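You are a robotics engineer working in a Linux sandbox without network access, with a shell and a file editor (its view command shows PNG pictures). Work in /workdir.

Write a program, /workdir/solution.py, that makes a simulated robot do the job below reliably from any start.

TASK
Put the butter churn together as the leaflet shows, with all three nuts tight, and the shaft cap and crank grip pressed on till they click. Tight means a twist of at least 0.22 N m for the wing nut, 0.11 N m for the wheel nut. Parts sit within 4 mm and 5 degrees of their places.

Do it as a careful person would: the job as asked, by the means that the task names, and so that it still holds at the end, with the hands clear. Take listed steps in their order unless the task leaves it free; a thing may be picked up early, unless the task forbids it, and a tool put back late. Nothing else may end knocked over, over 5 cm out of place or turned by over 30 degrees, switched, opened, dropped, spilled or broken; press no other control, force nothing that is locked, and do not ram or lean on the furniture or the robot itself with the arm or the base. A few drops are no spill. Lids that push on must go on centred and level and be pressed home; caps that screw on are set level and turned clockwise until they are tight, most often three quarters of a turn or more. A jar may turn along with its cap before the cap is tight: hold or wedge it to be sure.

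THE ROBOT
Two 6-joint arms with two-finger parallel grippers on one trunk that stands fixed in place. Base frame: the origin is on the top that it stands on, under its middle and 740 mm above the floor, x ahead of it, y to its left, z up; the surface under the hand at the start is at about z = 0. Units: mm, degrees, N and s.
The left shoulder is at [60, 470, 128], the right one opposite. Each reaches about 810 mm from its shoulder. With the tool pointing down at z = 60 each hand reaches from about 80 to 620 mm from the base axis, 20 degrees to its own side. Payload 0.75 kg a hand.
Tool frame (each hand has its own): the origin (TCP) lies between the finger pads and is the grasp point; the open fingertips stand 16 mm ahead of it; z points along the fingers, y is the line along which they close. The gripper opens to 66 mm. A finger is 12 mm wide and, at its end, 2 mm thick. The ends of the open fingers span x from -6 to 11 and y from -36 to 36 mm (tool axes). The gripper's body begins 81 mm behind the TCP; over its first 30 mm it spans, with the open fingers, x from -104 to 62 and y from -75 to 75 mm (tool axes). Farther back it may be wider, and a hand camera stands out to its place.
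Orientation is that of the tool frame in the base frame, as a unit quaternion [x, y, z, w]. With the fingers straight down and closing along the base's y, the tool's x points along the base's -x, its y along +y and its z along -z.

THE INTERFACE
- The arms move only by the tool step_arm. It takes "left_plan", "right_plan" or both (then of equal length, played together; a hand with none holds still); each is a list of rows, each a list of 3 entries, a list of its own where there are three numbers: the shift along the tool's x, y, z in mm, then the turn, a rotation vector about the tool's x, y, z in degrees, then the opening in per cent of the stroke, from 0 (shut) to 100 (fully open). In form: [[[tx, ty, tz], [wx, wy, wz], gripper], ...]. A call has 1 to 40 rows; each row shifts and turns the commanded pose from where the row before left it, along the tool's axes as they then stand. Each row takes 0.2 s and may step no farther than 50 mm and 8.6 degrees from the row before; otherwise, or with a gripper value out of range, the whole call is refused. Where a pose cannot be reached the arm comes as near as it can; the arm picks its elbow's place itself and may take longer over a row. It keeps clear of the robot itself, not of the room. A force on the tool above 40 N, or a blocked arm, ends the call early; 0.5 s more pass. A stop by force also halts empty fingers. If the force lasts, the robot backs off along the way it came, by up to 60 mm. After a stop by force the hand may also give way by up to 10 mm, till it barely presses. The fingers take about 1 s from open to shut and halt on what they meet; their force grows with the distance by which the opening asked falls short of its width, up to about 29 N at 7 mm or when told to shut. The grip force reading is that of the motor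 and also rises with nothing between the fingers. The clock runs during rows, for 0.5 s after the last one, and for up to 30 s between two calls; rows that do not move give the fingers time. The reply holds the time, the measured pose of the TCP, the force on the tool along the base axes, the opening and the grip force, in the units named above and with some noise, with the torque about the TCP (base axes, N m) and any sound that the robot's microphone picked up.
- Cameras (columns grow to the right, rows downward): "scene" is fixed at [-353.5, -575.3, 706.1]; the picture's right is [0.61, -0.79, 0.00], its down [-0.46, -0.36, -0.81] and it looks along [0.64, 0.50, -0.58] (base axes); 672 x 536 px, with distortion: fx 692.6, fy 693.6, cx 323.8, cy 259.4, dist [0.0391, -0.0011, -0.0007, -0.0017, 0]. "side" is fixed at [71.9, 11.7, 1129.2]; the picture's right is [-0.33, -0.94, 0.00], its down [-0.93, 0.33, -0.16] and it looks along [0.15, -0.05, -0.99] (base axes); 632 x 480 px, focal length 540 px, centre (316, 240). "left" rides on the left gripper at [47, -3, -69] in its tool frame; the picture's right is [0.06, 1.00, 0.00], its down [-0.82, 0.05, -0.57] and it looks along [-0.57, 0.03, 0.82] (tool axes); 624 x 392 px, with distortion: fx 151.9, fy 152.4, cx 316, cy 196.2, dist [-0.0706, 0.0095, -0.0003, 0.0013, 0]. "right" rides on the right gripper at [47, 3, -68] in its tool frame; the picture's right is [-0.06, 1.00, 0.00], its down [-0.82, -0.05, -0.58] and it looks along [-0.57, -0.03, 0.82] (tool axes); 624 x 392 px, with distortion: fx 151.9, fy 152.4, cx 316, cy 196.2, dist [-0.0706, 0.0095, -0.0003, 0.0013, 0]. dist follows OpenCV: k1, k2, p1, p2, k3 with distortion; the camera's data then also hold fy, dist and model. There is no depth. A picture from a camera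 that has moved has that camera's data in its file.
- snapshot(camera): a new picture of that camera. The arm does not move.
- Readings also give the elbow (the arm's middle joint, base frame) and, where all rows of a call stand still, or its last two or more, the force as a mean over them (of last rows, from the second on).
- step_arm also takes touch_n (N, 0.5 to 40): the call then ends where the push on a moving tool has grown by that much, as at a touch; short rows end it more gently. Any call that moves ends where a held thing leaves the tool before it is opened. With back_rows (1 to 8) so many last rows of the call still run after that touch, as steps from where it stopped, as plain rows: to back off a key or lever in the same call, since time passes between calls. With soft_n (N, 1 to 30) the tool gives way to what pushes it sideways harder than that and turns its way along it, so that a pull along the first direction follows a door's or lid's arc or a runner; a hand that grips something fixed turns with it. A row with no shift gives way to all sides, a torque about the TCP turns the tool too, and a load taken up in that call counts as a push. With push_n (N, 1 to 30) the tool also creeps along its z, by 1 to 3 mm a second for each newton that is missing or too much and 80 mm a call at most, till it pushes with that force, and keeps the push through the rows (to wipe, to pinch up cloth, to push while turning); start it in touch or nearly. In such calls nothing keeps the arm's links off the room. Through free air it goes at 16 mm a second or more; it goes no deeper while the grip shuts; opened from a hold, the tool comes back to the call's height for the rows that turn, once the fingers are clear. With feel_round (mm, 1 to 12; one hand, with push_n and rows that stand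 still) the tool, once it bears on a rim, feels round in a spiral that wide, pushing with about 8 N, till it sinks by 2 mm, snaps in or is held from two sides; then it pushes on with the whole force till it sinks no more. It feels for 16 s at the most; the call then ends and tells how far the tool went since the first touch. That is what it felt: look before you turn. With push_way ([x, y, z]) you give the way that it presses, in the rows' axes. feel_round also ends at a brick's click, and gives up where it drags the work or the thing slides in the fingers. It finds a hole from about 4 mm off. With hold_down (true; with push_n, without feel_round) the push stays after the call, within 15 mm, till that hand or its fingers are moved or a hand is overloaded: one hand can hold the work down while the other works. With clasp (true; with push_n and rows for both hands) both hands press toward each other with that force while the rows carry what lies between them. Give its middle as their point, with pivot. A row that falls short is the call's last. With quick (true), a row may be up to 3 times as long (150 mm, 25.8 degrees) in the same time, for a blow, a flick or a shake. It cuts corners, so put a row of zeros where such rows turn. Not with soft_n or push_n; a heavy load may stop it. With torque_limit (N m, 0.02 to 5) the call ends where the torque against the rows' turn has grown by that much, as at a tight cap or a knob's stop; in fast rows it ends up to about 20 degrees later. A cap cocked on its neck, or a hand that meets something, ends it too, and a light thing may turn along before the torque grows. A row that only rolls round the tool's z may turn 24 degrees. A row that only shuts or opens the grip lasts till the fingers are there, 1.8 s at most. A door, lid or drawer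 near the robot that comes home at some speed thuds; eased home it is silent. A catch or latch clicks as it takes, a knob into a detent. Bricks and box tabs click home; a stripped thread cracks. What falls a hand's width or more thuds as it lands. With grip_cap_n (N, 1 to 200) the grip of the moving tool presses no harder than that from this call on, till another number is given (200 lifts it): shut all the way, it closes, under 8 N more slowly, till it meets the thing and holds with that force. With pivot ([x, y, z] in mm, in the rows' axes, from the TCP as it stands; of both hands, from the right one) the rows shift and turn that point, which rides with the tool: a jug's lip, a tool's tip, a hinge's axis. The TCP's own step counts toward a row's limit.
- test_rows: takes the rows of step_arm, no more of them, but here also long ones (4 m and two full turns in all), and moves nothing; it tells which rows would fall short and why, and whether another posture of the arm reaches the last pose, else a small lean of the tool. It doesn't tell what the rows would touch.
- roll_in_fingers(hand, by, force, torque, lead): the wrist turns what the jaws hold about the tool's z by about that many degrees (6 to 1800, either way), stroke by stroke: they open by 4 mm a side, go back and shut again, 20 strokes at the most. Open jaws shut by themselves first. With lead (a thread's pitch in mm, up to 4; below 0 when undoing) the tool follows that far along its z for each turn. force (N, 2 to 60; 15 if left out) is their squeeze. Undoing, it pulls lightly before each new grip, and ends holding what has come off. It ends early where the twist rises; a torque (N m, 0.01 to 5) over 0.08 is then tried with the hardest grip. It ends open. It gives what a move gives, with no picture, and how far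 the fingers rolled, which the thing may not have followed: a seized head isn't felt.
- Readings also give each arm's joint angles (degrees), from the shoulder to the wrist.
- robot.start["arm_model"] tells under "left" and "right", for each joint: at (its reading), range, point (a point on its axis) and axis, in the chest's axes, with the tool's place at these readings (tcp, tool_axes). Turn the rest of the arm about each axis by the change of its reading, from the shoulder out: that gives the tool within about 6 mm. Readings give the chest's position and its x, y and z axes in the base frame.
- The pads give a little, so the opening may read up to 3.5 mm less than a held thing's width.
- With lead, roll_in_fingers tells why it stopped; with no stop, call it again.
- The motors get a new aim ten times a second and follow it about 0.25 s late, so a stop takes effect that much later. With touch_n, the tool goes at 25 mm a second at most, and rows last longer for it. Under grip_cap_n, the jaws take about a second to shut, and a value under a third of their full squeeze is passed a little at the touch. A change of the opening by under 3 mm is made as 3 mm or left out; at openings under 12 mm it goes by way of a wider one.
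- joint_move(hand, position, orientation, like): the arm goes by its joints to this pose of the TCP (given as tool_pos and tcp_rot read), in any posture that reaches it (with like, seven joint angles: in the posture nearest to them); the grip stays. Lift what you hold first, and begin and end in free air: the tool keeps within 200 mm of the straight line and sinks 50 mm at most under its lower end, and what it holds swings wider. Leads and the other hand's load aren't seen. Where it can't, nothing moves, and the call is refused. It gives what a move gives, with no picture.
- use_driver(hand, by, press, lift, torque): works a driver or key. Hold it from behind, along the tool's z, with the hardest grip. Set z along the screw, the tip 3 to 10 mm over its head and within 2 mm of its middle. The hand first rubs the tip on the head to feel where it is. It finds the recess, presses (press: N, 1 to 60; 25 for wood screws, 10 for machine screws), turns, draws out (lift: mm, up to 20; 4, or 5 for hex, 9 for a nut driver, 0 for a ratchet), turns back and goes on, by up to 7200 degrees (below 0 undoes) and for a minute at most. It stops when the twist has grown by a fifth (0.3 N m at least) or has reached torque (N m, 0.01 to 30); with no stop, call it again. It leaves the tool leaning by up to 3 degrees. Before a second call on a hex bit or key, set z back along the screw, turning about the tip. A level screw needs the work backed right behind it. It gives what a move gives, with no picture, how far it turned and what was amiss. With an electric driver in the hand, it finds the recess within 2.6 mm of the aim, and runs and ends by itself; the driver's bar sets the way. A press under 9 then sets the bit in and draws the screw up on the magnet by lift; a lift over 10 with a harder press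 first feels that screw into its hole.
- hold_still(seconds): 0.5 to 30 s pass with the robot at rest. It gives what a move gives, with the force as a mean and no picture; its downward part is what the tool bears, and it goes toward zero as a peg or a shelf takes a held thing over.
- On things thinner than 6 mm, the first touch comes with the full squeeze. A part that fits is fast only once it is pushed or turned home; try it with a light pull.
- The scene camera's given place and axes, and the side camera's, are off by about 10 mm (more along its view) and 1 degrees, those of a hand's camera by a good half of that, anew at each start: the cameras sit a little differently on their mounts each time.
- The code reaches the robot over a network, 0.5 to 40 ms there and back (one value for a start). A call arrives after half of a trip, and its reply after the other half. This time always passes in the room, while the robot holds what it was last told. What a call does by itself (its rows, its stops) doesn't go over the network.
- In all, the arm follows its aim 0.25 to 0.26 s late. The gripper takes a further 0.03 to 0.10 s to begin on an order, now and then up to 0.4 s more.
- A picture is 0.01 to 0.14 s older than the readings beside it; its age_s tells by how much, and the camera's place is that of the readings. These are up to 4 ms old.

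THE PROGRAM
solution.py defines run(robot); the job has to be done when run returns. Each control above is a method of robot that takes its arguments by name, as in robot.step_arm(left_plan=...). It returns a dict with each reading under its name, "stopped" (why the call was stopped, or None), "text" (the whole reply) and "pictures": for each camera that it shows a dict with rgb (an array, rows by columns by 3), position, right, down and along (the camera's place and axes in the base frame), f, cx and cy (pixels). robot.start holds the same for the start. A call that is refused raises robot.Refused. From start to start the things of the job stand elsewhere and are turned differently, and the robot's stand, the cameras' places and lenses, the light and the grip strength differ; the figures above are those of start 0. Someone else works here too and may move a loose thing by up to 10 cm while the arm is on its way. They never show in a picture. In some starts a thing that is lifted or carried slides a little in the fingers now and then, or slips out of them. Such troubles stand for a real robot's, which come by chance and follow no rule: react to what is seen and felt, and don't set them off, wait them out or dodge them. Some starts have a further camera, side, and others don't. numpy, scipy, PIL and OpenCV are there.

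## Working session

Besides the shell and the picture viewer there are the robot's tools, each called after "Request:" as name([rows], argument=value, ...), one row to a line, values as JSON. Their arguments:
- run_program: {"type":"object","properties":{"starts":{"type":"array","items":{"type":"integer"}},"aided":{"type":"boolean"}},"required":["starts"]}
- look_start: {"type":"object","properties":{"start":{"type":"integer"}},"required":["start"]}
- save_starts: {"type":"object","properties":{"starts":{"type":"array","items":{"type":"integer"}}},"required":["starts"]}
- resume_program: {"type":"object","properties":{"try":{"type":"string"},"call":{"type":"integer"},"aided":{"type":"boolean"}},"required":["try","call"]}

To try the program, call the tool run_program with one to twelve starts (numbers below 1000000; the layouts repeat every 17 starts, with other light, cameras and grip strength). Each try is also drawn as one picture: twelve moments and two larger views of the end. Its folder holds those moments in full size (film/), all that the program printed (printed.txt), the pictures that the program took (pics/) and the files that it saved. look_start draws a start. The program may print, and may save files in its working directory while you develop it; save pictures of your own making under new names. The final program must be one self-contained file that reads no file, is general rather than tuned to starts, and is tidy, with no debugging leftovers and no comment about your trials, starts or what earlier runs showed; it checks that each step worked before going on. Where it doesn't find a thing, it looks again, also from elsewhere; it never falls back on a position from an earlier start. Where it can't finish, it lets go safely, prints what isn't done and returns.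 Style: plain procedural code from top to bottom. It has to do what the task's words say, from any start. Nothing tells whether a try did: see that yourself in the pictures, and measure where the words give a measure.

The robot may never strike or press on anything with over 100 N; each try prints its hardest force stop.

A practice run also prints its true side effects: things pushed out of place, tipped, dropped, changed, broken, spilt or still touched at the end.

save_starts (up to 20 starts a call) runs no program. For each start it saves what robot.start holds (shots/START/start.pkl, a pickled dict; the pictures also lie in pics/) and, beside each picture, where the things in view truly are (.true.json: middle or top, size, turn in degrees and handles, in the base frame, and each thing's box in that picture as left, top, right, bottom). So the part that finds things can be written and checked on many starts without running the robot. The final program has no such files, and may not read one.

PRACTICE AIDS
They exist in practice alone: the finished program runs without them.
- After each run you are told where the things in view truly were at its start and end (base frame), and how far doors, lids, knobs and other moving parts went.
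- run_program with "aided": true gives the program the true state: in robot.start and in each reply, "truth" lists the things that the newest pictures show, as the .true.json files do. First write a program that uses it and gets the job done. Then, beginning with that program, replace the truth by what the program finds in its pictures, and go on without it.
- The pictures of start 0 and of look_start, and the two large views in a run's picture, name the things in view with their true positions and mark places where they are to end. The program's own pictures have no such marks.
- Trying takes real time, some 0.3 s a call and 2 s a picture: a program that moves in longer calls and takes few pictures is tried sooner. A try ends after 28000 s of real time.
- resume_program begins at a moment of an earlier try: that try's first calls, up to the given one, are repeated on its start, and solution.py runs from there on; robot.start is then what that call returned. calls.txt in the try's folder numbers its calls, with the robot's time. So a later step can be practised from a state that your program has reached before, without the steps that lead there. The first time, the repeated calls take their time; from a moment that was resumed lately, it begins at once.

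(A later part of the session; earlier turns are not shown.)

Request:
run_program(starts=[178,179,180,181,182,183,184,185,186,187,188,190], aided=true)

```text
start 178: the program ran to its end; ended at 2752 s after 1549 calls; force stops 0; side effects: none; picture: runs/059_start178/film.png
truly, at the start (base frame, mm): churn base middle [320.0, -46.0, 74.0], turned -89.0 degrees; churn jar middle [303.0, 142.0, 56.0], turned -174.0 degrees; churn shaft middle [400.0, 130.0, 83.0], turned -90.0 degrees; churn paddle middle [289.0, 365.0, 15.0], turned 125.0 degrees; churn paddle middle [440.0, 322.0, 15.0], turned 149.0 degrees; seal ring middle [120.0, 146.0, 7.0], turned -3.0 degrees; churn lid middle [100.0, -265.0, 28.0], turned -176.0 degrees; small pinion middle [414.0, -403.0, 8.0], turned -137.0 degrees; spacer bush middle [458.0, -268.0, 6.0], turned -93.0 degrees; crank wheel middle [300.0, -217.0, 14.0], turned -113.0 degrees; cork stopper middle [393.0, -201.0, 13.0], turned -33.0 degrees; wing nut middle [91.0, -32.0, 8.0], turned -45.0 degrees; wing nut middle [443.0, 57.0, 8.0], turned -83.0 degrees; shaft cap middle [152.0, -35.0, 8.0], turned 137.0 degrees; wheel nut middle [407.0, -519.0, 11.0], turned 162.0 degrees; crank grip middle [191.0, -116.0, 10.0], turned 2.0 degrees
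truly, at the end (base frame, mm): churn base middle [271.0, 80.0, 74.0], turned -71.0 degrees; churn jar middle [271.0, 80.0, 66.0], turned 170.0 degrees; churn shaft middle [271.0, 79.0, 96.0], turned -102.0 degrees; churn paddle middle [271.0, 80.0, 92.0], turned 79.0 degrees; churn paddle middle [271.0, 79.0, 62.0], turned 77.0 degrees; seal ring middle [271.0, 80.0, 118.0], turned 33.0 degrees; churn lid middle [275.0, 81.0, 152.0], turned -71.0 degrees; small pinion middle [271.0, 79.0, 159.0], turned 68.0 degrees; crank wheel middle [319.0, 96.0, 164.0], turned 57.0 degrees; cork stopper middle [240.0, 69.0, 140.0], turned -48.0 degrees; wing nut middle [247.0, 148.0, 149.0], turned -145.0 degrees; wing nut middle [295.0, 12.0, 149.0], turned -88.0 degrees; shaft cap middle [271.0, 79.0, 175.0], turned 151.0 degrees; wheel nut middle [319.0, 96.0, 183.0], turned 73.0 degrees; crank grip middle [335.0, 120.0, 188.0], turned -48.0 degrees; poaching cup middle [340.0, 785.0, 24.0], turned -10.0 degrees
DONE clock 2752 cpu 153 real 2568

start 179: the program ran to its end; ended at 2805 s after 1533 calls; force stops 0; side effects: none; picture: runs/059_start179/film.png
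truly, at the start (base frame, mm): churn base middle [330.0, 13.0, 74.0], turned -93.0 degrees; churn jar middle [329.0, 239.0, 56.0], turned -6.0 degrees; churn shaft middle [450.0, 180.0, 83.0], turned -90.0 degrees; churn paddle middle [545.0, 288.0, 15.0], turned -66.0 degrees; churn paddle middle [499.0, 448.0, 15.0], turned 19.0 degrees; seal ring middle [338.0, 422.0, 7.0], turned 133.0 degrees; churn lid middle [302.0, -211.0, 28.0], turned -90.0 degrees; small pinion middle [418.0, -346.0, 8.0], turned 45.0 degrees; spacer bush middle [430.0, -228.0, 6.0], turned 157.0 degrees; crank wheel middle [609.0, -457.0, 14.0], turned 40.0 degrees; cork stopper middle [221.0, 174.0, 13.0], turned 16.0 degrees; wing nut middle [448.0, -28.0, 8.0], turned 122.0 degrees; wing nut middle [511.0, -425.0, 8.0], turned 8.0 degrees; shaft cap middle [200.0, 292.0, 8.0], turned -69.0 degrees; wheel nut middle [593.0, -309.0, 11.0], turned -77.0 degrees; crank grip middle [130.0, -68.0, 10.0], turned 177.0 degrees
truly, at the end (base frame, mm): churn base middle [301.0, 84.0, 74.0], turned -76.0 degrees; churn jar middle [300.0, 83.0, 66.0], turned -34.0 degrees; churn shaft middle [301.0, 83.0, 96.0], turned -114.0 degrees; churn paddle middle [301.0, 83.0, 62.0], turned -114.0 degrees; churn paddle middle [301.0, 83.0, 92.0], turned -24.0 degrees; seal ring middle [299.0, 82.0, 118.0], turned 89.0 degrees; churn lid middle [305.0, 85.0, 152.0], turned -76.0 degrees; small pinion middle [301.0, 83.0, 159.0], turned 150.0 degrees; spacer bush middle [351.0, 96.0, 145.0], turned -8.0 degrees; crank wheel middle [351.0, 96.0, 165.0], turned 102.0 degrees; cork stopper middle [269.0, 75.0, 140.0], turned 92.0 degrees; wing nut middle [283.0, 154.0, 149.0], turned -155.0 degrees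; wing nut middle [319.0, 14.0, 149.0], turned -83.0 degrees; shaft cap middle [301.0, 83.0, 175.0], turned -83.0 degrees; wheel nut middle [351.0, 96.0, 183.0], turned -55.0 degrees; crank grip middle [345.0, 124.0, 188.0], turned 1.0 degrees
Trying again: the wing nut has slid in the fingers
DONE clock 2805 cpu 196 real 2639

start 180: the program ran to its end; ended at 2956 s after 1619 calls; force stops 0; side effects: none; picture: runs/059_start180/film.png
truly, at the start (base frame, mm): churn base middle [301.0, 55.0, 74.0], turned -90.0 degrees; churn jar middle [143.0, 214.0, 56.0], turned -127.0 degrees; churn shaft middle [400.0, 230.0, 83.0], turned -90.0 degrees; churn paddle middle [424.0, 323.0, 15.0], turned -173.0 degrees; churn paddle middle [542.0, 481.0, 15.0], turned -96.0 degrees; seal ring middle [238.0, 464.0, 7.0], turned -114.0 degrees; churn lid middle [181.0, -219.0, 28.0], turned 101.0 degrees; small pinion middle [517.0, -230.0, 8.0], turned 139.0 degrees; spacer bush middle [463.0, -183.0, 6.0], turned 35.0 degrees; crank wheel middle [324.0, -475.0, 14.0], turned -88.0 degrees; cork stopper middle [313.0, -153.0, 13.0], turned 122.0 degrees; wing nut middle [473.0, -93.0, 8.0], turned 156.0 degrees; wing nut middle [396.0, 113.0, 8.0], turned 100.0 degrees; shaft cap middle [465.0, 109.0, 8.0], turned -100.0 degrees; wheel nut middle [452.0, -231.0, 11.0], turned -71.0 degrees; crank grip middle [311.0, 269.0, 10.0], turned 43.0 degrees
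truly, at the end (base frame, mm): churn base middle [288.0, 88.0, 74.0], turned -81.0 degrees; churn jar middle [288.0, 87.0, 66.0], turned -140.0 degrees; churn shaft middle [288.0, 88.0, 96.0], turned -103.0 degrees; churn paddle middle [287.0, 87.0, 92.0], turned 167.0 degrees; churn paddle middle [287.0, 87.0, 62.0], turned 167.0 degrees; seal ring middle [288.0, 87.0, 118.0], turned 143.0 degrees; churn lid middle [292.0, 89.0, 152.0], turned -81.0 degrees; small pinion middle [288.0, 88.0, 159.0], turned -106.0 degrees; spacer bush middle [339.0, 96.0, 145.0], turned -151.0 degrees; crank wheel middle [339.0, 96.0, 164.0], turned 108.0 degrees; cork stopper middle [255.0, 83.0, 140.0], turned 27.0 degrees; wing nut middle [276.0, 159.0, 149.0], turned 15.0 degrees; wing nut middle [299.0, 17.0, 149.0], turned -76.0 degrees; shaft cap middle [288.0, 89.0, 175.0], turned -102.0 degrees; wheel nut middle [339.0, 97.0, 183.0], turned 164.0 degrees; crank grip middle [330.0, 123.0, 188.0], turned -82.0 degrees
Trying again: the lid does not sit in its place
Trying again: the lid does not sit in its place
Trying again: the lid has to be put on anew
Trying again: the pinion has slipped out of the fingers
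DONE clock 2956 cpu 180 real 3328

start 181: the program ran to its end; ended at 3124 s after 1750 calls; force stops 0; side effects: none; picture: runs/059_start181/film.png
truly, at the start (base frame, mm): churn base middle [410.0, 31.0, 74.0], turned -34.0 degrees; churn jar middle [177.0, 107.0, 56.0], turned -80.0 degrees; churn shaft middle [450.0, 180.0, 83.0], turned -90.0 degrees; churn paddle middle [489.0, 402.0, 15.0], turned -82.0 degrees; churn paddle middle [398.0, 274.0, 15.0], turned 169.0 degrees; seal ring middle [215.0, 397.0, 7.0], turned 111.0 degrees; churn lid middle [402.0, -261.0, 28.0], turned -77.0 degrees; small pinion middle [271.0, -158.0, 8.0], turned -90.0 degrees; spacer bush middle [539.0, -443.0, 6.0], turned 167.0 degrees; crank wheel middle [569.0, -306.0, 14.0], turned -41.0 degrees; cork stopper middle [317.0, 236.0, 13.0], turned -98.0 degrees; wing nut middle [129.0, -219.0, 8.0], turned -56.0 degrees; wing nut middle [663.0, -372.0, 8.0], turned 134.0 degrees; shaft cap middle [522.0, 265.0, 8.0], turned 173.0 degrees; wheel nut middle [502.0, -132.0, 11.0], turned 107.0 degrees; crank grip middle [172.0, -101.0, 10.0], turned -97.0 degrees
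truly, at the end (base frame, mm): churn base middle [328.0, 123.0, 74.0], turned -49.0 degrees; churn jar middle [328.0, 122.0, 66.0], turned -79.0 degrees; churn shaft middle [327.0, 123.0, 96.0], turned -104.0 degrees; churn paddle middle [327.0, 123.0, 92.0], turned -105.0 degrees; churn paddle middle [327.0, 122.0, 62.0], turned 165.0 degrees; seal ring middle [328.0, 121.0, 118.0], turned 141.0 degrees; churn lid middle [330.0, 126.0, 152.0], turned -49.0 degrees; small pinion middle [327.0, 123.0, 159.0], turned -24.0 degrees; spacer bush middle [366.0, 157.0, 145.0], turned -103.0 degrees; crank wheel middle [366.0, 157.0, 165.0], turned 136.0 degrees; cork stopper middle [303.0, 101.0, 140.0], turned 172.0 degrees; wing nut middle [376.0, 69.0, 149.0], turned -87.0 degrees; wing nut middle [280.0, 176.0, 149.0], turned 0.0 degrees; shaft cap middle [327.0, 123.0, 175.0], turned 83.0 degrees; wheel nut middle [366.0, 157.0, 183.0], turned -144.0 degrees; crank grip middle [345.0, 177.0, 188.0], turned 64.0 degrees
Trying again: the wing nut has slipped out of the fingers
Trying again: the wing nut has slipped out of the fingers
Trying again: the wing nut has slid in the fingers
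DONE clock 3124 cpu 244 real 2964

start 182: the program ran to its end; ended at 3271 s after 1794 calls; force stops 0; side effects: none; picture: runs/059_start182/film.png
truly, at the start (base frame, mm): churn base middle [438.0, 29.0, 74.0], turned 124.0 degrees; churn jar middle [203.0, 198.0, 56.0], turned -33.0 degrees; churn shaft middle [450.0, 180.0, 83.0], turned -90.0 degrees; churn paddle middle [549.0, 289.0, 15.0], turned -84.0 degrees; churn paddle middle [539.0, 394.0, 15.0], turned -175.0 degrees; seal ring middle [363.0, 471.0, 7.0], turned -87.0 degrees; churn lid middle [332.0, -246.0, 28.0], turned -87.0 degrees; small pinion middle [353.0, -373.0, 8.0], turned 145.0 degrees; spacer bush middle [435.0, -172.0, 6.0], turned -129.0 degrees; crank wheel middle [388.0, -519.0, 14.0], turned 152.0 degrees; cork stopper middle [215.0, -69.0, 13.0], turned -129.0 degrees; wing nut middle [575.0, -306.0, 8.0], turned -89.0 degrees; wing nut middle [196.0, -185.0, 8.0], turned -15.0 degrees; shaft cap middle [394.0, 210.0, 8.0], turned -44.0 degrees; wheel nut middle [152.0, -121.0, 11.0], turned -68.0 degrees; crank grip middle [335.0, 203.0, 10.0], turned 64.0 degrees
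truly, at the end (base frame, mm): churn base middle [361.0, 125.0, 74.0], turned 129.0 degrees; churn jar middle [360.0, 124.0, 66.0], turned -15.0 degrees; churn paddle middle [361.0, 124.0, 62.0], turned -179.0 degrees; churn paddle middle [361.0, 124.0, 92.0], turned -179.0 degrees; seal ring middle [360.0, 124.0, 118.0], turned -132.0 degrees; churn lid middle [363.0, 127.0, 152.0], turned -51.0 degrees; small pinion middle [360.0, 125.0, 159.0], turned -86.0 degrees; crank wheel middle [400.0, 157.0, 165.0], turned -26.0 degrees; cork stopper middle [335.0, 104.0, 140.0], turned 172.0 degrees; wing nut middle [407.0, 70.0, 149.0], turned 99.0 degrees; wing nut middle [316.0, 181.0, 149.0], turned 17.0 degrees; shaft cap middle [360.0, 124.0, 175.0], turned 93.0 degrees; wheel nut middle [400.0, 157.0, 183.0], turned 62.0 degrees; crank grip middle [426.0, 145.0, 188.0], turned 12.0 degrees; poaching cup middle [390.0, 835.0, 24.0], turned -10.0 degrees
Trying again: the seal does not sit in its place
Trying again: the seal does not sit in its place
Trying again: the seal has to be put on anew
Trying again: the wheel has slipped out of the fingers
DONE clock 3271 cpu 194 real 2866

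start 183: the program ran to its end; ended at 2666 s after 1455 calls; force stops 0; side effects: none; picture: runs/059_start183/film.png
truly, at the start (base frame, mm): churn base middle [262.0, 86.0, 74.0], turned -108.0 degrees; churn jar middle [123.0, 294.0, 56.0], turned 60.0 degrees; churn shaft middle [350.0, 230.0, 83.0], turned -90.0 degrees; churn paddle middle [455.0, 370.0, 15.0], turned 50.0 degrees; churn paddle middle [441.0, 535.0, 15.0], turned 35.0 degrees; seal ring middle [255.0, 452.0, 7.0], turned 18.0 degrees; churn lid middle [155.0, -157.0, 28.0], turned 84.0 degrees; small pinion middle [281.0, -101.0, 8.0], turned 41.0 degrees; spacer bush middle [260.0, -192.0, 6.0], turned -12.0 degrees; crank wheel middle [303.0, -359.0, 14.0], turned -14.0 degrees; cork stopper middle [385.0, -231.0, 13.0], turned 122.0 degrees; wing nut middle [352.0, -149.0, 8.0], turned -160.0 degrees; wing nut middle [455.0, -319.0, 8.0], turned -13.0 degrees; shaft cap middle [221.0, 306.0, 8.0], turned -172.0 degrees; wheel nut middle [457.0, -225.0, 11.0], turned 88.0 degrees; crank grip middle [322.0, 305.0, 10.0], turned -149.0 degrees
truly, at the end (base frame, mm): churn base middle [261.0, 89.0, 74.0], turned -109.0 degrees; churn jar middle [260.0, 88.0, 66.0], turned 74.0 degrees; churn shaft middle [260.0, 89.0, 96.0], turned -107.0 degrees; churn paddle middle [260.0, 89.0, 62.0], turned -16.0 degrees; churn paddle middle [260.0, 89.0, 92.0], turned -16.0 degrees; seal ring middle [259.0, 87.0, 118.0], turned -29.0 degrees; churn lid middle [264.0, 88.0, 152.0], turned -109.0 degrees; small pinion middle [260.0, 90.0, 159.0], turned 81.0 degrees; spacer bush middle [309.0, 73.0, 145.0], turned -17.0 degrees; crank wheel middle [309.0, 73.0,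 165.0], turned -114.0 degrees; cork stopper middle [229.0, 100.0, 140.0], turned 108.0 degrees; wing nut middle [237.0, 21.0, 149.0], turned -102.0 degrees; wing nut middle [284.0, 157.0, 149.0], turned -2.0 degrees; shaft cap middle [260.0, 90.0, 175.0], turned 174.0 degrees; wheel nut middle [309.0, 72.0, 183.0], turned 159.0 degrees; crank grip middle [297.0, 46.0, 188.0], turned -78.0 degrees
Trying again: the wing nut has slid in the fingers
DONE clock 2666 cpu 123 real 2609

start 184: the program ran to its end; ended at 3585 s after 1988 calls; force stops 0; side effects: none; picture: runs/059_start184/film.png
truly, at the start (base frame, mm): churn base middle [388.0, -123.0, 74.0], turned 77.0 degrees; churn jar middle [184.0, 31.0, 56.0], turned 101.0 degrees; churn shaft middle [450.0, 180.0, 83.0], turned -90.0 degrees; churn paddle middle [451.0, 314.0, 15.0], turned -127.0 degrees; churn paddle middle [406.0, 477.0, 15.0], turned -60.0 degrees; seal ring middle [289.0, 324.0, 7.0], turned -88.0 degrees; churn lid middle [170.0, -141.0, 28.0], turned 87.0 degrees; small pinion middle [404.0, -283.0, 8.0], turned -175.0 degrees; spacer bush middle [551.0, -458.0, 6.0], turned 71.0 degrees; crank wheel middle [267.0, -316.0, 14.0], turned 139.0 degrees; cork stopper middle [523.0, -143.0, 13.0], turned -77.0 degrees; wing nut middle [603.0, -294.0, 8.0], turned 164.0 degrees; wing nut middle [521.0, -238.0, 8.0], turned -126.0 degrees; shaft cap middle [376.0, 160.0, 8.0], turned -24.0 degrees; wheel nut middle [378.0, -363.0, 11.0], turned -147.0 degrees; crank grip middle [238.0, 145.0, 10.0], turned 58.0 degrees
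truly, at the end (base frame, mm): churn base middle [297.0, 101.0, 74.0], turned 122.0 degrees; churn jar middle [297.0, 102.0, 66.0], turned 117.0 degrees; churn shaft middle [297.0, 102.0, 96.0], turned -97.0 degrees; churn paddle middle [296.0, 102.0, 92.0], turned 171.0 degrees; churn paddle middle [297.0, 102.0, 62.0], turned -102.0 degrees; seal ring middle [298.0, 102.0, 118.0], turned -115.0 degrees; churn lid middle [299.0, 103.0, 152.0], turned -58.0 degrees; small pinion middle [296.0, 102.0, 159.0], turned -86.0 degrees; spacer bush middle [340.0, 129.0, 145.0], turned -171.0 degrees; crank wheel middle [340.0, 129.0, 165.0], turned -51.0 degrees; cork stopper middle [268.0, 84.0, 140.0], turned -72.0 degrees; wing nut middle [260.0, 163.0, 149.0], turned -178.0 degrees; wing nut middle [335.0, 40.0, 149.0], turned -82.0 degrees; shaft cap middle [296.0, 102.0, 175.0], turned 85.0 degrees; wheel nut middle [340.0, 128.0, 183.0], turned 80.0 degrees; crank grip middle [358.0, 106.0, 188.0], turned -90.0 degrees
Trying again: the paddle does not sit in its place
Trying again: the paddle does not sit in its place
Trying again: the paddle does not go on
Trying again: the paddle is not where it was
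Trying again: the fingers do not get round the lid
Trying again: the fingers have not got hold of the wing nut
DONE clock 3585 cpu 203 real 3074

start 185: the program ran to its end; ended at 2542 s after 1369 calls; force stops 0; side effects: none; picture: runs/059_start185/film.png
truly, at the start (base frame, mm): churn base middle [221.0, 96.0, 74.0], turned -166.0 degrees; churn jar middle [137.0, 269.0, 56.0], turned -97.0 degrees; churn shaft middle [400.0, 230.0, 83.0], turned -90.0 degrees; churn paddle middle [544.0, 348.0, 15.0], turned -6.0 degrees; churn paddle middle [445.0, 492.0, 15.0], turned 159.0 degrees; seal ring middle [283.0, 311.0, 7.0], turned -161.0 degrees; churn lid middle [331.0, -162.0, 28.0], turned -3.0 degrees; small pinion middle [376.0, -54.0, 8.0], turned -73.0 degrees; spacer bush middle [444.0, -55.0, 6.0], turned 55.0 degrees; crank wheel middle [364.0, -345.0, 14.0], turned -15.0 degrees; cork stopper middle [444.0, 108.0, 13.0], turned -171.0 degrees; wing nut middle [539.0, -238.0, 8.0], turned -147.0 degrees; wing nut middle [390.0, 15.0, 8.0], turned -23.0 degrees; shaft cap middle [431.0, 295.0, 8.0], turned 100.0 degrees; wheel nut middle [500.0, -388.0, 11.0], turned -70.0 degrees; crank grip middle [138.0, -236.0, 10.0], turned 47.0 degrees
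truly, at the end (base frame, mm): churn base middle [219.0, 100.0, 74.0], turned -168.0 degrees; churn jar middle [218.0, 100.0, 66.0], turned -85.0 degrees; churn paddle middle [218.0, 100.0, 62.0], turned 120.0 degrees; churn paddle middle [218.0, 100.0, 92.0], turned 31.0 degrees; seal ring middle [218.0, 100.0, 118.0], turned -178.0 degrees; churn lid middle [220.0, 98.0, 152.0], turned -168.0 degrees; small pinion middle [218.0, 101.0, 159.0], turned -61.0 degrees; spacer bush middle [229.0, 51.0, 145.0], turned 97.0 degrees; crank wheel middle [229.0, 51.0, 165.0], turned 25.0 degrees; cork stopper middle [212.0, 133.0, 140.0], turned 158.0 degrees; wing nut middle [149.0, 86.0, 149.0], turned -103.0 degrees; wing nut middle [290.0, 115.0, 149.0], turned 7.0 degrees; shaft cap middle [219.0, 101.0, 175.0], turned 55.0 degrees; wheel nut middle [229.0, 51.0, 183.0], turned -164.0 degrees; crank grip middle [255.0, 63.0, 188.0], turned 53.0 degrees
DONE clock 2542 cpu 143 real 2532

start 186: the program ran to its end; ended at 3231 s after 1693 calls; force stops 0; side effects: none; picture: runs/059_start186/film.png
truly, at the start (base frame, mm): churn base middle [360.0, -46.0, 74.0], turned -101.0 degrees; churn jar middle [157.0, 115.0, 56.0], turned -47.0 degrees; churn shaft middle [400.0, 130.0, 83.0], turned -90.0 degrees; churn paddle middle [484.0, 260.0, 15.0], turned -160.0 degrees; churn paddle middle [634.0, 282.0, 15.0], turned -117.0 degrees; seal ring middle [343.0, 438.0, 7.0], turned -66.0 degrees; churn lid middle [295.0, -262.0, 28.0], turned -92.0 degrees; small pinion middle [410.0, -204.0, 8.0], turned -165.0 degrees; spacer bush middle [451.0, -260.0, 6.0], turned 79.0 degrees; crank wheel middle [353.0, -432.0, 14.0], turned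 -113.0 degrees; cork stopper middle [149.0, -183.0, 13.0], turned 67.0 degrees; wing nut middle [554.0, -367.0, 8.0], turned 130.0 degrees; wing nut middle [403.0, -563.0, 8.0], turned 107.0 degrees; shaft cap middle [257.0, 216.0, 8.0], turned -51.0 degrees; wheel nut middle [145.0, -281.0, 11.0], turned -155.0 degrees; crank grip middle [205.0, -78.0, 10.0], turned -80.0 degrees
truly, at the end (base frame, mm): churn base middle [318.0, -112.0, 74.0], turned -117.0 degrees; churn jar middle [319.0, -112.0, 66.0], turned -7.0 degrees; churn shaft middle [318.0, -112.0, 96.0], turned -108.0 degrees; churn paddle middle [318.0, -112.0, 92.0], turned 161.0 degrees; churn paddle middle [318.0, -112.0, 62.0], turned 161.0 degrees; seal ring middle [319.0, -111.0, 118.0], turned 35.0 degrees; churn lid middle [321.0, -114.0, 152.0], turned -117.0 degrees; small pinion middle [318.0, -111.0, 159.0], turned -7.0 degrees; spacer bush middle [364.0, -135.0, 145.0], turned 80.0 degrees; crank wheel middle [364.0, -135.0, 165.0], turned -119.0 degrees; cork stopper middle [289.0, -97.0, 140.0], turned -24.0 degrees; wing nut middle [285.0, -176.0, 149.0], turned -155.0 degrees; wing nut middle [351.0, -48.0, 149.0], turned -33.0 degrees; shaft cap middle [318.0, -111.0, 175.0], turned 67.0 degrees; wheel nut middle [364.0, -135.0, 183.0], turned 162.0 degrees; crank grip middle [350.0, -160.0, 188.0], turned 174.0 degrees
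Trying again: the wing nut has slid in the fingers
Trying again: the wing nut has slid in the fingers
Trying again: the wing nut has slid in the fingers
Trying again: the wing nut has slid in the fingers
Trying again: the wing nut has slipped out of the fingers
Trying again: the wing nut has slipped out of the fingers
DONE clock 3231 cpu 260 real 2921

start 187: the program ran to its end; ended at 2678 s after 1536 calls; force stops 0; side effects: none; picture: runs/059_start187/film.png
truly, at the start (base frame, mm): churn base middle [366.0, 4.0, 74.0], turned -93.0 degrees; churn jar middle [366.0, 247.0, 56.0], turned -88.0 degrees; churn shaft middle [450.0, 180.0, 83.0], turned -90.0 degrees; churn paddle middle [484.0, 286.0, 15.0], turned -94.0 degrees; churn paddle middle [241.0, 400.0, 15.0], turned 36.0 degrees; seal ring middle [211.0, 155.0, 7.0], turned 3.0 degrees; churn lid middle [405.0, -249.0, 28.0], turned -103.0 degrees; small pinion middle [362.0, -447.0, 8.0], turned 126.0 degrees; spacer bush middle [532.0, -290.0, 6.0], turned 29.0 degrees; crank wheel middle [112.0, -107.0, 14.0], turned -29.0 degrees; cork stopper middle [478.0, 54.0, 13.0], turned -3.0 degrees; wing nut middle [475.0, 111.0, 8.0], turned 164.0 degrees; wing nut middle [178.0, -346.0, 8.0], turned 129.0 degrees; shaft cap middle [256.0, -29.0, 8.0], turned -74.0 degrees; wheel nut middle [349.0, -382.0, 11.0], turned 96.0 degrees; crank grip middle [409.0, 146.0, 10.0], turned -95.0 degrees
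truly, at the end (base frame, mm): churn base middle [310.0, 115.0, 74.0], turned -67.0 degrees; churn jar middle [311.0, 114.0, 66.0], turned -120.0 degrees; churn paddle middle [310.0, 115.0, 92.0], turned -160.0 degrees; churn paddle middle [310.0, 114.0, 62.0], turned 20.0 degrees; seal ring middle [310.0, 114.0, 118.0], turned 20.0 degrees; churn lid middle [314.0, 118.0, 152.0], turned -67.0 degrees; small pinion middle [310.0, 116.0, 159.0], turned 22.0 degrees; spacer bush middle [357.0, 136.0, 145.0], turned 127.0 degrees; crank wheel middle [357.0, 137.0, 164.0], turned -39.0 degrees; cork stopper middle [280.0, 103.0, 140.0], turned 60.0 degrees; wing nut middle [339.0, 49.0, 149.0], turned 111.0 degrees; wing nut middle [282.0, 181.0, 149.0], turned -158.0 degrees; shaft cap middle [310.0, 116.0, 175.0], turned -43.0 degrees; wheel nut middle [357.0, 136.0, 183.0], turned -6.0 degrees; crank grip middle [379.0, 118.0, 188.0], turned 44.0 degrees
Trying again: the wing nut has slid in the fingers
DONE clock 2678 cpu 155 real 2653

start 188: the program ran to its end; ended at 3245 s after 1764 calls; force stops 1, the hardest at 42 N; side effects: none; picture: runs/059_start188/film.png
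truly, at the start (base frame, mm): churn base middle [322.0, 83.0, 74.0], turned -91.0 degrees; churn jar middle [165.0, 25.0, 56.0], turned 11.0 degrees; churn shaft middle [400.0, 230.0, 83.0], turned -90.0 degrees; churn paddle middle [415.0, 350.0, 15.0], turned -83.0 degrees; churn paddle middle [120.0, 182.0, 15.0], turned 112.0 degrees; seal ring middle [329.0, 479.0, 7.0], turned -18.0 degrees; churn lid middle [215.0, -184.0, 28.0], turned -121.0 degrees; small pinion middle [454.0, 59.0, 8.0], turned 6.0 degrees; spacer bush middle [322.0, -406.0, 6.0], turned -164.0 degrees; crank wheel middle [392.0, -261.0, 14.0], turned -150.0 degrees; cork stopper middle [319.0, 228.0, 13.0], turned 67.0 degrees; wing nut middle [408.0, -129.0, 8.0], turned 61.0 degrees; wing nut middle [503.0, -363.0, 8.0], turned -71.0 degrees; shaft cap middle [437.0, 121.0, 8.0], turned 0.0 degrees; wheel nut middle [490.0, -255.0, 11.0], turned 15.0 degrees; crank grip middle [419.0, -55.0, 10.0], turned 168.0 degrees
truly, at the end (base frame, mm): churn base middle [318.0, 100.0, 74.0], turned -84.0 degrees; churn jar middle [318.0, 101.0, 66.0], turned 8.0 degrees; churn shaft middle [317.0, 101.0, 96.0], turned -86.0 degrees; churn paddle middle [317.0, 101.0, 62.0], turned -86.0 degrees; churn paddle middle [318.0, 101.0, 92.0], turned -177.0 degrees; seal ring middle [318.0, 100.0, 118.0], turned -61.0 degrees; churn lid middle [321.0, 101.0, 152.0], turned -85.0 degrees; small pinion middle [317.0, 101.0, 159.0], turned -164.0 degrees; spacer bush middle [368.0, 106.0, 145.0], turned -47.0 degrees; crank wheel middle [368.0, 106.0, 165.0], turned -73.0 degrees; cork stopper middle [285.0, 97.0, 140.0], turned 39.0 degrees; wing nut middle [325.0, 28.0, 149.0], turned 94.0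 degrees; wing nut middle [311.0, 172.0, 149.0], turned 50.0 degrees; shaft cap middle [317.0, 101.0, 175.0], turned 52.0 degrees; wheel nut middle [368.0, 105.0, 183.0], turned -104.0 degrees; crank grip middle [377.0, 78.0, 188.0], turned 175.0 degrees
Trying again: the fingers have not got hold of the wing nut
Trying again: the fingers have not got hold of the wing nut
Trying again: the fingers have not got hold of the wing nut
Trying again: the wheel has slipped out of the fingers
Trying again: the wheel does not sit in its place
DONE clock 3245 cpu 221 real 2877

start 190: the program ran to its end; ended at 2890 s after 1611 calls; force stops 0; side effects: none; picture: runs/059_start190/film.png
truly, at the start (base frame, mm): churn base middle [345.0, 8.0, 74.0], turned 163.0 degrees; churn jar middle [234.0, 219.0, 56.0], turned 54.0 degrees; churn shaft middle [450.0, 180.0, 83.0], turned -90.0 degrees; churn paddle middle [385.0, 270.0, 15.0], turned -170.0 degrees; churn paddle middle [687.0, 360.0, 15.0], turned -118.0 degrees; seal ring middle [446.0, 506.0, 7.0], turned -11.0 degrees; churn lid middle [359.0, -189.0, 28.0], turned -87.0 degrees; small pinion middle [395.0, -498.0, 8.0], turned 93.0 degrees; spacer bush middle [610.0, -447.0, 6.0], turned 155.0 degrees; crank wheel middle [183.0, -215.0, 14.0], turned -62.0 degrees; cork stopper middle [314.0, -309.0, 13.0], turned 13.0 degrees; wing nut middle [292.0, -364.0, 8.0], turned 102.0 degrees; wing nut middle [638.0, -345.0, 8.0], turned 174.0 degrees; shaft cap middle [494.0, 277.0, 8.0], turned -179.0 degrees; wheel nut middle [448.0, -333.0, 11.0], turned 69.0 degrees; crank grip middle [145.0, -26.0, 10.0], turned -14.0 degrees
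truly, at the end (base frame, mm): churn base middle [276.0, 94.0, 74.0], turned 137.0 degrees; churn jar middle [275.0, 93.0, 66.0], turned 73.0 degrees; churn shaft middle [276.0, 93.0, 96.0], turned -93.0 degrees; churn paddle middle [276.0, 93.0, 92.0], turned 177.0 degrees; churn paddle middle [276.0, 93.0, 62.0], turned 87.0 degrees; seal ring middle [275.0, 92.0, 118.0], turned -87.0 degrees; churn lid middle [279.0, 97.0, 152.0], turned -44.0 degrees; small pinion middle [277.0, 94.0, 159.0], turned -3.0 degrees; spacer bush middle [312.0, 131.0, 145.0], turned -56.0 degrees; crank wheel middle [312.0, 132.0, 165.0], turned -57.0 degrees; cork stopper middle [254.0, 70.0, 140.0], turned 29.0 degrees; wing nut middle [328.0, 44.0, 149.0], turned 60.0 degrees; wing nut middle [224.0, 143.0, 149.0], turned 5.0 degrees; shaft cap middle [277.0, 94.0, 175.0], turned 150.0 degrees; wheel nut middle [312.0, 131.0, 183.0], turned 26.0 degrees; crank grip middle [328.0, 107.0, 188.0], turned 6.0 degrees
Trying again: the fingers do not get round the wing nut
DONE clock 2890 cpu 183 real 2643
```

```bash
cd /workdir; cat dev/s.sh; W=210 dev/s.sh 059_start184 4 | head -90
```

```text
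#!/bin/bash
# s.sh run step [exclude] : the notes of one step
awk "/===== $2 /{f=1} /===== $(($2+1)) /{f=0} f" /workdir/runs/$1/notes.txt | grep "^[0-9]*|" | grep -v "    sink\|    settle\|travelled\|guess\|plain, fine\|closely\|\[cp ${3:+\\|$3}" | cut -c1-${W:-175}
352|97 ===== 4 the paddle clock 621 cpu 54
356|99 examine paddle 2 [407.18 474.9    0.  ] [0. 0. 1.] 30.3 0.69 <at(451,314) z0.0 y-127.0 t0; at(406,477) z0.0 y-60.0 t0>
359|100 hover paddle left 0 0.67
366|101 at grasp [-0.52 -0.27  0.37] 0.67
367|101 shut 29.6 30.5
368|102 hold paddle [ 0.13  0.71 -0.07] [ 0.07 -0.01  0.  ] 0.7
370|103 in place paddle 0.97 119 <at(451,314) z0.0 y-127.0 t0; rel(285,-276) z27.0 y-60.0 t0>
374|104 in place paddle 0.88 119 <at(451,314) z0.0 y-127.0 t0; rel(0,2) z183.0 y-121.0 t0>
375|104 gauge [-1.68 -0.01  5.  ] miss [-0.09  0.46  1.1 ] <at(451,314) z0.0 y-127.0 t0; rel(0,2) z183.0 y-121.0 t0>
378|104 entered [-1.67  0.85 -6.7 ] [ 5.  -8.3  1.5]
385|104   twist 1 53.82 [ 2.5 -1.4  8.6]
386|104   twist 1 53.92 [0.6 1.2 5.4]
400|104   twist 1 -5.75 [0.1 0.2 2.3]
400|104 down [-3.45  0.72 43.75] [0.1 0.2 2.3]
410|107 churn base 3 [ 0.38 -0.44  0.  ] 0.26 0.43
410|107 shaft [ 0.02 -1.73 17.  ] [-0.01  0.01  1.  ] -18.72 0.19 <rel(-1,2) z17.0 y-117.0 t0>
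410|107 seated? paddle home [-0.55  0.63  0.26] 0.55 high [-0.51  0.66  0.3 ] 0.55 tilt 0.3 <at(451,314) z0.0 y-127.0 t0; rel(-1,2) z47.0 y-115.0 t0>
```

```bash
cd /workdir; sed -n 110,262p src/h_seat.py
```

```text
            break
        shift_part(part, *plan)
    raise Trouble("the %s cannot be taken" % part.name)


def gauge(view, parts):
    """How far a view shows fitted parts from where they are taken to be."""
    tracks = [track for part in parts for track in edge_tracks([view], part.shape, part.p, part.axes,
                                                               neighbours(part), part.p, np.eye(3))]
    total, stiffness = np.zeros(3), np.array([0.5, 0.5, 8.0])
    for reach in (3, 2, 2) if tracks else ():
        shifted = [(slopes, pixels + motion[:, :, :3] @ total, normals, motion) for slopes, pixels, normals, motion in tracks]
        misfit, weight, change = edge_misfits(shifted, reach)
        a, step = change[:, :3], np.zeros(3)
        for _ in range(3):
            w = weight / (1 + ((misfit - a @ step) / 0.6) ** 2) / 1.5 ** 2
            step = np.linalg.solve(a.T @ (a * w[:, None]) + np.diag(stiffness), a.T @ (w * misfit) - total * stiffness)
        total += step
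    return at_height(total, 0)


def landmarks(part):
    """The fitted parts by which a part is lined up with its mouth."""
    names = {"jar": ["base"], "shaft": ["jar"], "paddle": ["shaft"], "seal": ["jar", "base"], "lid": ["base", "seal"],
             "wing nut": ["lid", "base"], "pinion": ["lid", "shaft"], "cap": ["lid", "pinion", "shaft"],
             "wheel nut": ["lid", "wheel"], "grip": ["lid", "wheel"]}.get(part.name, ["lid"])
    return [named(name) for name in names]


def lower_to(arm, z):
    """Lowers the held part till its foot is at height z; tells whether it got there."""
    carry_along(arm)
    there = sink(arm, arm.p[2] - arm.held.p[2] + z)
    carry_along(arm)
    return there


def ease_down(arm, z, enough):
    """Lowers the held part toward z, and twists it to and fro while it stalls above enough; tells whether it got past."""
    part = arm.held
    lower_to(arm, z)
    for side in (1, 1, 1, -1, -1, -1, -1, -1, -1, 1, 1, 1) if part.name in TWISTS else ():
        if part.p[2] < enough:
            break
        shift(arm, np.zeros(3), side * TWISTS[part.name] * UP, part.p)
        lower_to(arm, z)
        note('  twist', side, part.p[2] - enough, arm.force)
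    return part.p[2] < enough


def feel_for_mouth(arm):
    """Lets the held part feel round for the mouth that it stands on."""
    take_readings(world.robot.step_arm(**{arm.name + "_plan": [[[0, 0, 0], [0, 0, 0], 0]] * 3}, push_n=5, feel_round=3,
                                       push_way=(-arm.axes[2]).tolist()))
    arm.aim, arm.rows, arm.level = arm.q.copy(), np.inf, arm.p[2]
    note('felt', world.reply["stopped"])
    check_hold(arm)
    carry_along(arm)


def beside(arm, part, axes):
    """How far from its mouth a held part is looked at.

    The jar's bearing and the shaft's collar look alike from above, and the grip would hide its pin."""
    side = axes @ part.in_hand_axes[1]
    if part.name == "grip":
        return 18 * np.copysign(1, side @ named("wheel").axes[:, 0]) * side
    return 25 * (part.name == "shaft") * np.sign(side @ (arm.shoulder - named("base").p)) * side


def slide_of(shaft):
    """How far the held shaft is taken to have slid down in the fingers."""
    return (shaft.pinch - shaft.in_hand) @ shaft.in_hand_axes[:, 2] - GRIPS["shaft"][1]


def sound(arm, shaft):
    """Touches the jar's floor with the held shaft: seen from its end, a slide and a tilt look much alike. Gives a new view."""
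    floor, start = named("jar").p[2] + 4, arm.p
    lower_to(arm, floor - slide_of(shaft) - 5)
    error = shaft.p[2] - floor
    note('sounded', slide_of(shaft), error, arm.force)
    relax(arm)
    move_to(arm, start + error * UP, step=8)
    view = look(arm)
    keep_hold(arm, view, fit_in_hand(view, shaft, (2, 1, 0.5, 1.5, 15, 15), error))
    shaft.sounded = slide_of(shaft)
    return view


def start_on(arm, part, seat, axes, mouth, guides, back=16, tried=0):
    """Lines the held part up over a mouth by sight of some fitted parts, and lowers it till it has entered.

    Gives up at once, and tells so, if the part has slid in the fingers."""
    depth = {"shaft": 12, "lid": 9, "seal": 6}.get(part.name, 3)
    entered = max(mouth[2] - depth, seat.p[2] + 1.5 + 1.5 * (part.name == "cap"))
    holes = np.array([(0, 0, 0)] + (PLACES["wing nut"][1] if part.name == "lid" and back < 16 else []))
    for attempt, nudge in enumerate(np.roll(NUDGES, -tried, 0)):
        settle(arm, *holding_pose(part, mouth + (5 + back / 4) * UP + beside(arm, part, axes), axes), 1.5, back=back, tries=2)
        view = look(arm)
        measure_hold(arm, view)
        if part.name == "shaft" and abs(slide_of(part) - part.sounded) > 4 and abs(part.grasp.pitch) < 20:
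            view = sound(arm, part)
        if has_slid(part):
            move_to(arm, arm.p + 15 * UP)
            return False
        if part.name == "jar" and refit(Record(**vars(named("base")), stands_for=named("base")), [view], 1) < 0.2:
            raise Trouble("the base is not where it was")
        if part.name == "grip":
            follow_wheel([view])
            mouth, expected = seat_of(part).mouth, mouth
            if norm(mouth - expected) > 4:
                move_to(arm, arm.p + 15 * UP)
                continue
        hover = mouth + 5 * UP + gauge(view, guides) + axes @ nudge
        settle(arm, *holding_pose(part, hover, axes), 0.5, part.in_hand + holes @ part.in_hand_axes.T, back)
        note('gauge', hover - mouth, 'miss', arm.p - holding_pose(part, hover, axes)[0], seen(part.name))
        if not ease_down(arm, max(mouth[2] - depth - 3, seat.p[2] - 3), entered) and attempt % 2 and part.name in FELT_FOR:
            feel_for_mouth(arm)
        note('entered', part.p - mouth, arm.force)
        if part.p[2] < entered and norm((part.p - mouth)[:2]) < 6:
            return True
        relax(arm)
        move_to(arm, arm.p + (0.75 * back + max(mouth[2] - part.p[2], 0)) * UP)
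    raise Trouble("the %s does not go on" % part.name)


def put_on(arm, part, seat, tried=0):
    """Brings the held part down into its place, as far as it will go; the hand keeps hold of it."""
    for slides in range(4):
        turn = best_turn(arm, part, part.grasp, seat, things(but=part))
        if turn is None:
            raise Trouble("the %s cannot be brought to its place" % part.name)
        axes = turn[2]
        if part.name in NUTS:
            axes = rot_z(joints_for(arm, *holding_pose(part, seat.p, axes))[5] + 150) @ axes
        travel(arm, *holding_pose(part, seat.mouth + 20 * UP + beside(arm, part, axes), axes))
        if start_on(arm, part, seat, axes, seat.mouth, landmarks(part), tried=tried):
            break
        if part.shape.radius < 25 and part.name != "shaft" or slides == 3:
            raise Trouble("the %s has slid in the fingers" % part.name)
    if part.name == "lid":
        studs = seat.p + PLACES["lid"][2] * UP
        ease_down(arm, studs[2] + 7, studs[2] + 9)
        if not start_on(arm, part, seat, axes, studs, [named("base")], 8):
            raise Trouble("the lid has slid in the fingers")
    if part.name not in NUTS:
        level = release_level(part, seat)
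        ease_down(arm, level - 3, level + 2.5)
        if part.name == "cap" and world.clicks == part.clicks:
            bear_down(arm, part.p, 16)
        else:
            ease_off(arm, 4)
    note('down', part.p - seat.p, arm.force)
```

```bash
cd /workdir; W=190 dev/s.sh 059_start184 5 "in place" | head -90
```

```text
410|107 ===== 5 the paddle clock 705 cpu 58
414|109 examine paddle 2 [451.49 311.94   0.  ] [0. 0. 1.] 53.04 0.68 <at(451,314) z0.0 y-127.0 t0; rel(-1,2) z47.0 y-115.0 t0>
417|110 hover paddle left 0 0.67
425|111 at grasp [-0.38 -2.36  0.1 ] 0.68
426|111 shut 29.6 30.5
427|112 hold paddle [0.29 0.78 0.03] [ 0.12 -0.08 -0.1 ] 0.7
437|114 gauge [0. 0. 5.] miss [-0.21  0.34  1.05] <rel(-1,2) z182.0 y155.0 t0; rel(-1,2) z47.0 y-115.0 t0>
440|114 entered [-0.38 -0.25 -7.85] [ 6.  -8.7  2.2]
458|114 down [-2.61  1.11 14.13] [ 0.8 -1.4  2.1]
468|117 churn base 3 [-0.16  0.08  0.  ] 0.06 0.41
468|117 shaft [-0.05 -2.09 17.  ] [-0.01 -0.01  1.  ] -24.85 0.18 <rel(2,4) z17.0 y-116.0 t3>
468|117 seated? paddle home [-1.9   3.73  0.28] 0.51 high [-1.91  3.37  0.28] 0.51 tilt 2.4 <rel(3,3) z75.0 y154.0 t3; rel(1,3) z45.0 y-115.0 t3>
468|117 TROUBLE the paddle does not sit in its place
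474|120 churn base 3 [-0.04  0.21  0.  ] -0.22 0.48
474|120 shaft [ 0.   -1.47 17.  ] [-0.01  0.01  1.  ] -25.1 0.20 <rel(2,4) z17.0 y-116.0 t3>
480|123 churn base 3 [ 0.42 -0.41  0.  ] -0.28 0.44
480|123 shaft [ 0.22 -2.31 17.  ] [-0.   -0.01  1.  ] -25.26 0.16 <rel(2,4) z17.0 y-116.0 t3>
480|123 seated? paddle home [1.26 1.51 0.78] 0.22 high [-2.9   3.76  0.66] 0.50 tilt 3.4 <rel(3,3) z75.0 y154.0 t3; rel(1,3) z45.0 y-115.0 t3>
480|123 TROUBLE the paddle does not sit in its place
486|126 churn base 3 [-0.13  0.27  0.  ] 0.31 0.49
486|126 shaft [-0.08 -2.9  17.  ] [-0.   -0.01  1.  ] -24.77 0.12 <rel(2,4) z17.0 y-116.0 t3>
492|128 examine paddle 2 [292.19  92.42  77.65] [-0.05  0.04  1.  ] -26.99 0.52 <rel(3,3) z75.0 y154.0 t3; rel(1,3) z45.0 y-115.0 t3>
495|129 hover paddle left 0 0.54
501|130 at grasp [-0.86 -0.45  0.66] 0.52
502|130 shut 29.6 30.5
503|131 hold paddle [0.08 0.66 0.02] [ 0.09  0.01 -0.13] 0.49
515|133 gauge [0. 0. 5.] miss [-0.46  0.15  1.03] <rel(-6,6) z182.0 y155.0 t1; rel(0,2) z47.0 y-114.0 t0>
519|133   twist 1 3.66 [ 4.3 -6.7  8.6]
520|133   twist 1 3.57 [ 3.1 -5.6  8.3]
521|133   twist 1 3.67 [0.1 0.  4.3]
522|133   twist -1 3.69 [-0.8 -0.4  4.4]
523|133   twist -1 3.46 [ 1.6 -1.6  7.1]
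524|133   twist -1 3.56 [ 1.  -0.9  5.4]
525|133   twist -1 3.56 [ 1.3 -1.9  5.2]
526|133   twist -1 3.56 [ 0.5 -0.8  5.2]
527|133   twist -1 3.54 [ 2.  -4.6  7.1]
528|133   twist 1 3.55 [ 2.  -1.8  5.8]
529|133   twist 1 3.44 [ 3.6 -6.1  9.4]
530|133   twist 1 3.56 [-1.   1.4  1.7]
530|133 entered [-1.84  0.3   0.56] [-1.   1.4  1.7]
540|134 gauge [0. 0. 5.] miss [0.33 0.27 3.91] <rel(-5,3) z185.0 y155.0 t1; rel(0,2) z47.0 y-115.0 t0>
545|134   twist 1 3.53 [ 1.8 -2.5  8.7]
546|134   twist 1 3.32 [ 1.  -3.5  8.3]
547|134   twist 1 3.34 [-1.1  2.6  4.8]
548|134   twist -1 3.31 [ 2.6 -5.3 10.9]
549|134   twist -1 3.32 [ 3.6 -5.5 11.2]
550|134   twist -1 3.41 [ 2.7 -4.  11.5]
551|134   twist -1 3.41 [ 0.9 -1.8  9.5]
552|134   twist -1 3.42 [-0.6  1.1  5.8]
553|134   twist -1 3.62 [-0.2  0.2  6.8]
554|134   twist 1 3.52 [ 2.  -1.1 10.7]
555|134   twist 1 3.23 [-2.4  4.8  4.1]
556|134   twist 1 3.32 [-0.9  1.4  6.4]
556|134 entered [-1.08  0.11  0.32] [-0.9  1.4  6.4]
562|135 gauge [ 1.09 -0.5   5.  ] miss [-0.24  0.26  0.43] <rel(-5,3) z181.0 y155.0 t2; rel(0,2) z47.0 y-115.0 t0>
566|135   twist 1 3.45 [ 5.4 -6.7  8.5]
567|135   twist 1 3.35 [ 4.6 -6.1  8.7]
568|135   twist 1 3.37 [ 2.6 -2.8  6.7]
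569|135   twist -1 3.26 [ 3.  -3.5  6.6]
570|135   twist -1 3.48 [-2.1  2.5  0.7]
571|135   twist -1 3.36 [ 1.4 -2.5  4.7]
572|135   twist -1 3.36 [-0.6  0.6  2.2]
573|135   twist -1 3.34 [ 1.6 -1.4  3.7]
574|135   twist -1 3.44 [-2.1  3.3  1.8]
575|135   twist 1 3.34 [ 3.8 -3.3  6. ]
576|135   twist 1 3.66 [-1.6  3.   1. ]
577|135   twist 1 3.57 [-2.   1.8  1.5]
577|135 entered [-1.8  -0.12  0.57] [-2.   1.8  1.5]
582|136 hold paddle [ 0.24 -0.15 -0.11] [0.6  1.02 0.12] 0.63
585|136 gauge [-1.09  0.5   5.  ] miss [-0.13  0.31  0.58] <rel(-5,4) z178.0 y155.0 t2; rel(0,2) z47.0 y-115.0 t0>
589|136   twist 1 3.61 [0.6 0.  4. ]
590|136   twist 1 3.6 [ 2.  -2.5  7.5]
591|136   twist 1 3.43 [-2.   3.3  1. ]
592|136   twist -1 3.44 [ 0.8 -0.2  3.1]
593|136   twist -1 3.5 [ 3.6 -5.5  7.8]
594|136   twist -1 3.52 [ 1.5 -1.4  4.7]
595|136   twist -1 3.49 [ 4.3 -6.8  8.1]
596|136   twist -1 3.51 [ 0.6 -1.5  3.5]
597|136   twist -1 3.6 [ 3.6 -7.2  8.5]
598|136   twist 1 3.81 [1.  0.6 3.9]
599|136   twist 1 3.8 [-0.2  0.4  3.7]
600|136   twist 1 3.81 [-0.4  1.9  3. ]
600|136 entered [-3.66  0.75  0.81] [-0.4  1.9  3. ]
607|137 gauge [0.5  1.09 5.  ] miss [-0.21  0.31 -0.92] <rel(-5,3) z180.0 y155.0 t1; rel(0,2) z47.0 y-115.0 t0>
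611|137   twist 1 3.71 [ 3.7 -5.5  8.3]
612|137   twist 1 3.64 [0.1 1.6 2.5]
613|137   twist 1 3.61 [ 3.7 -3.4  7.1]
614|137   twist -1 3.62 [0.1 0.6 3.7]
615|137   twist -1 3.61 [ 4.2 -6.2  7.7]
616|137   twist -1 3.43 [ 0.  -0.6  3.6]
```

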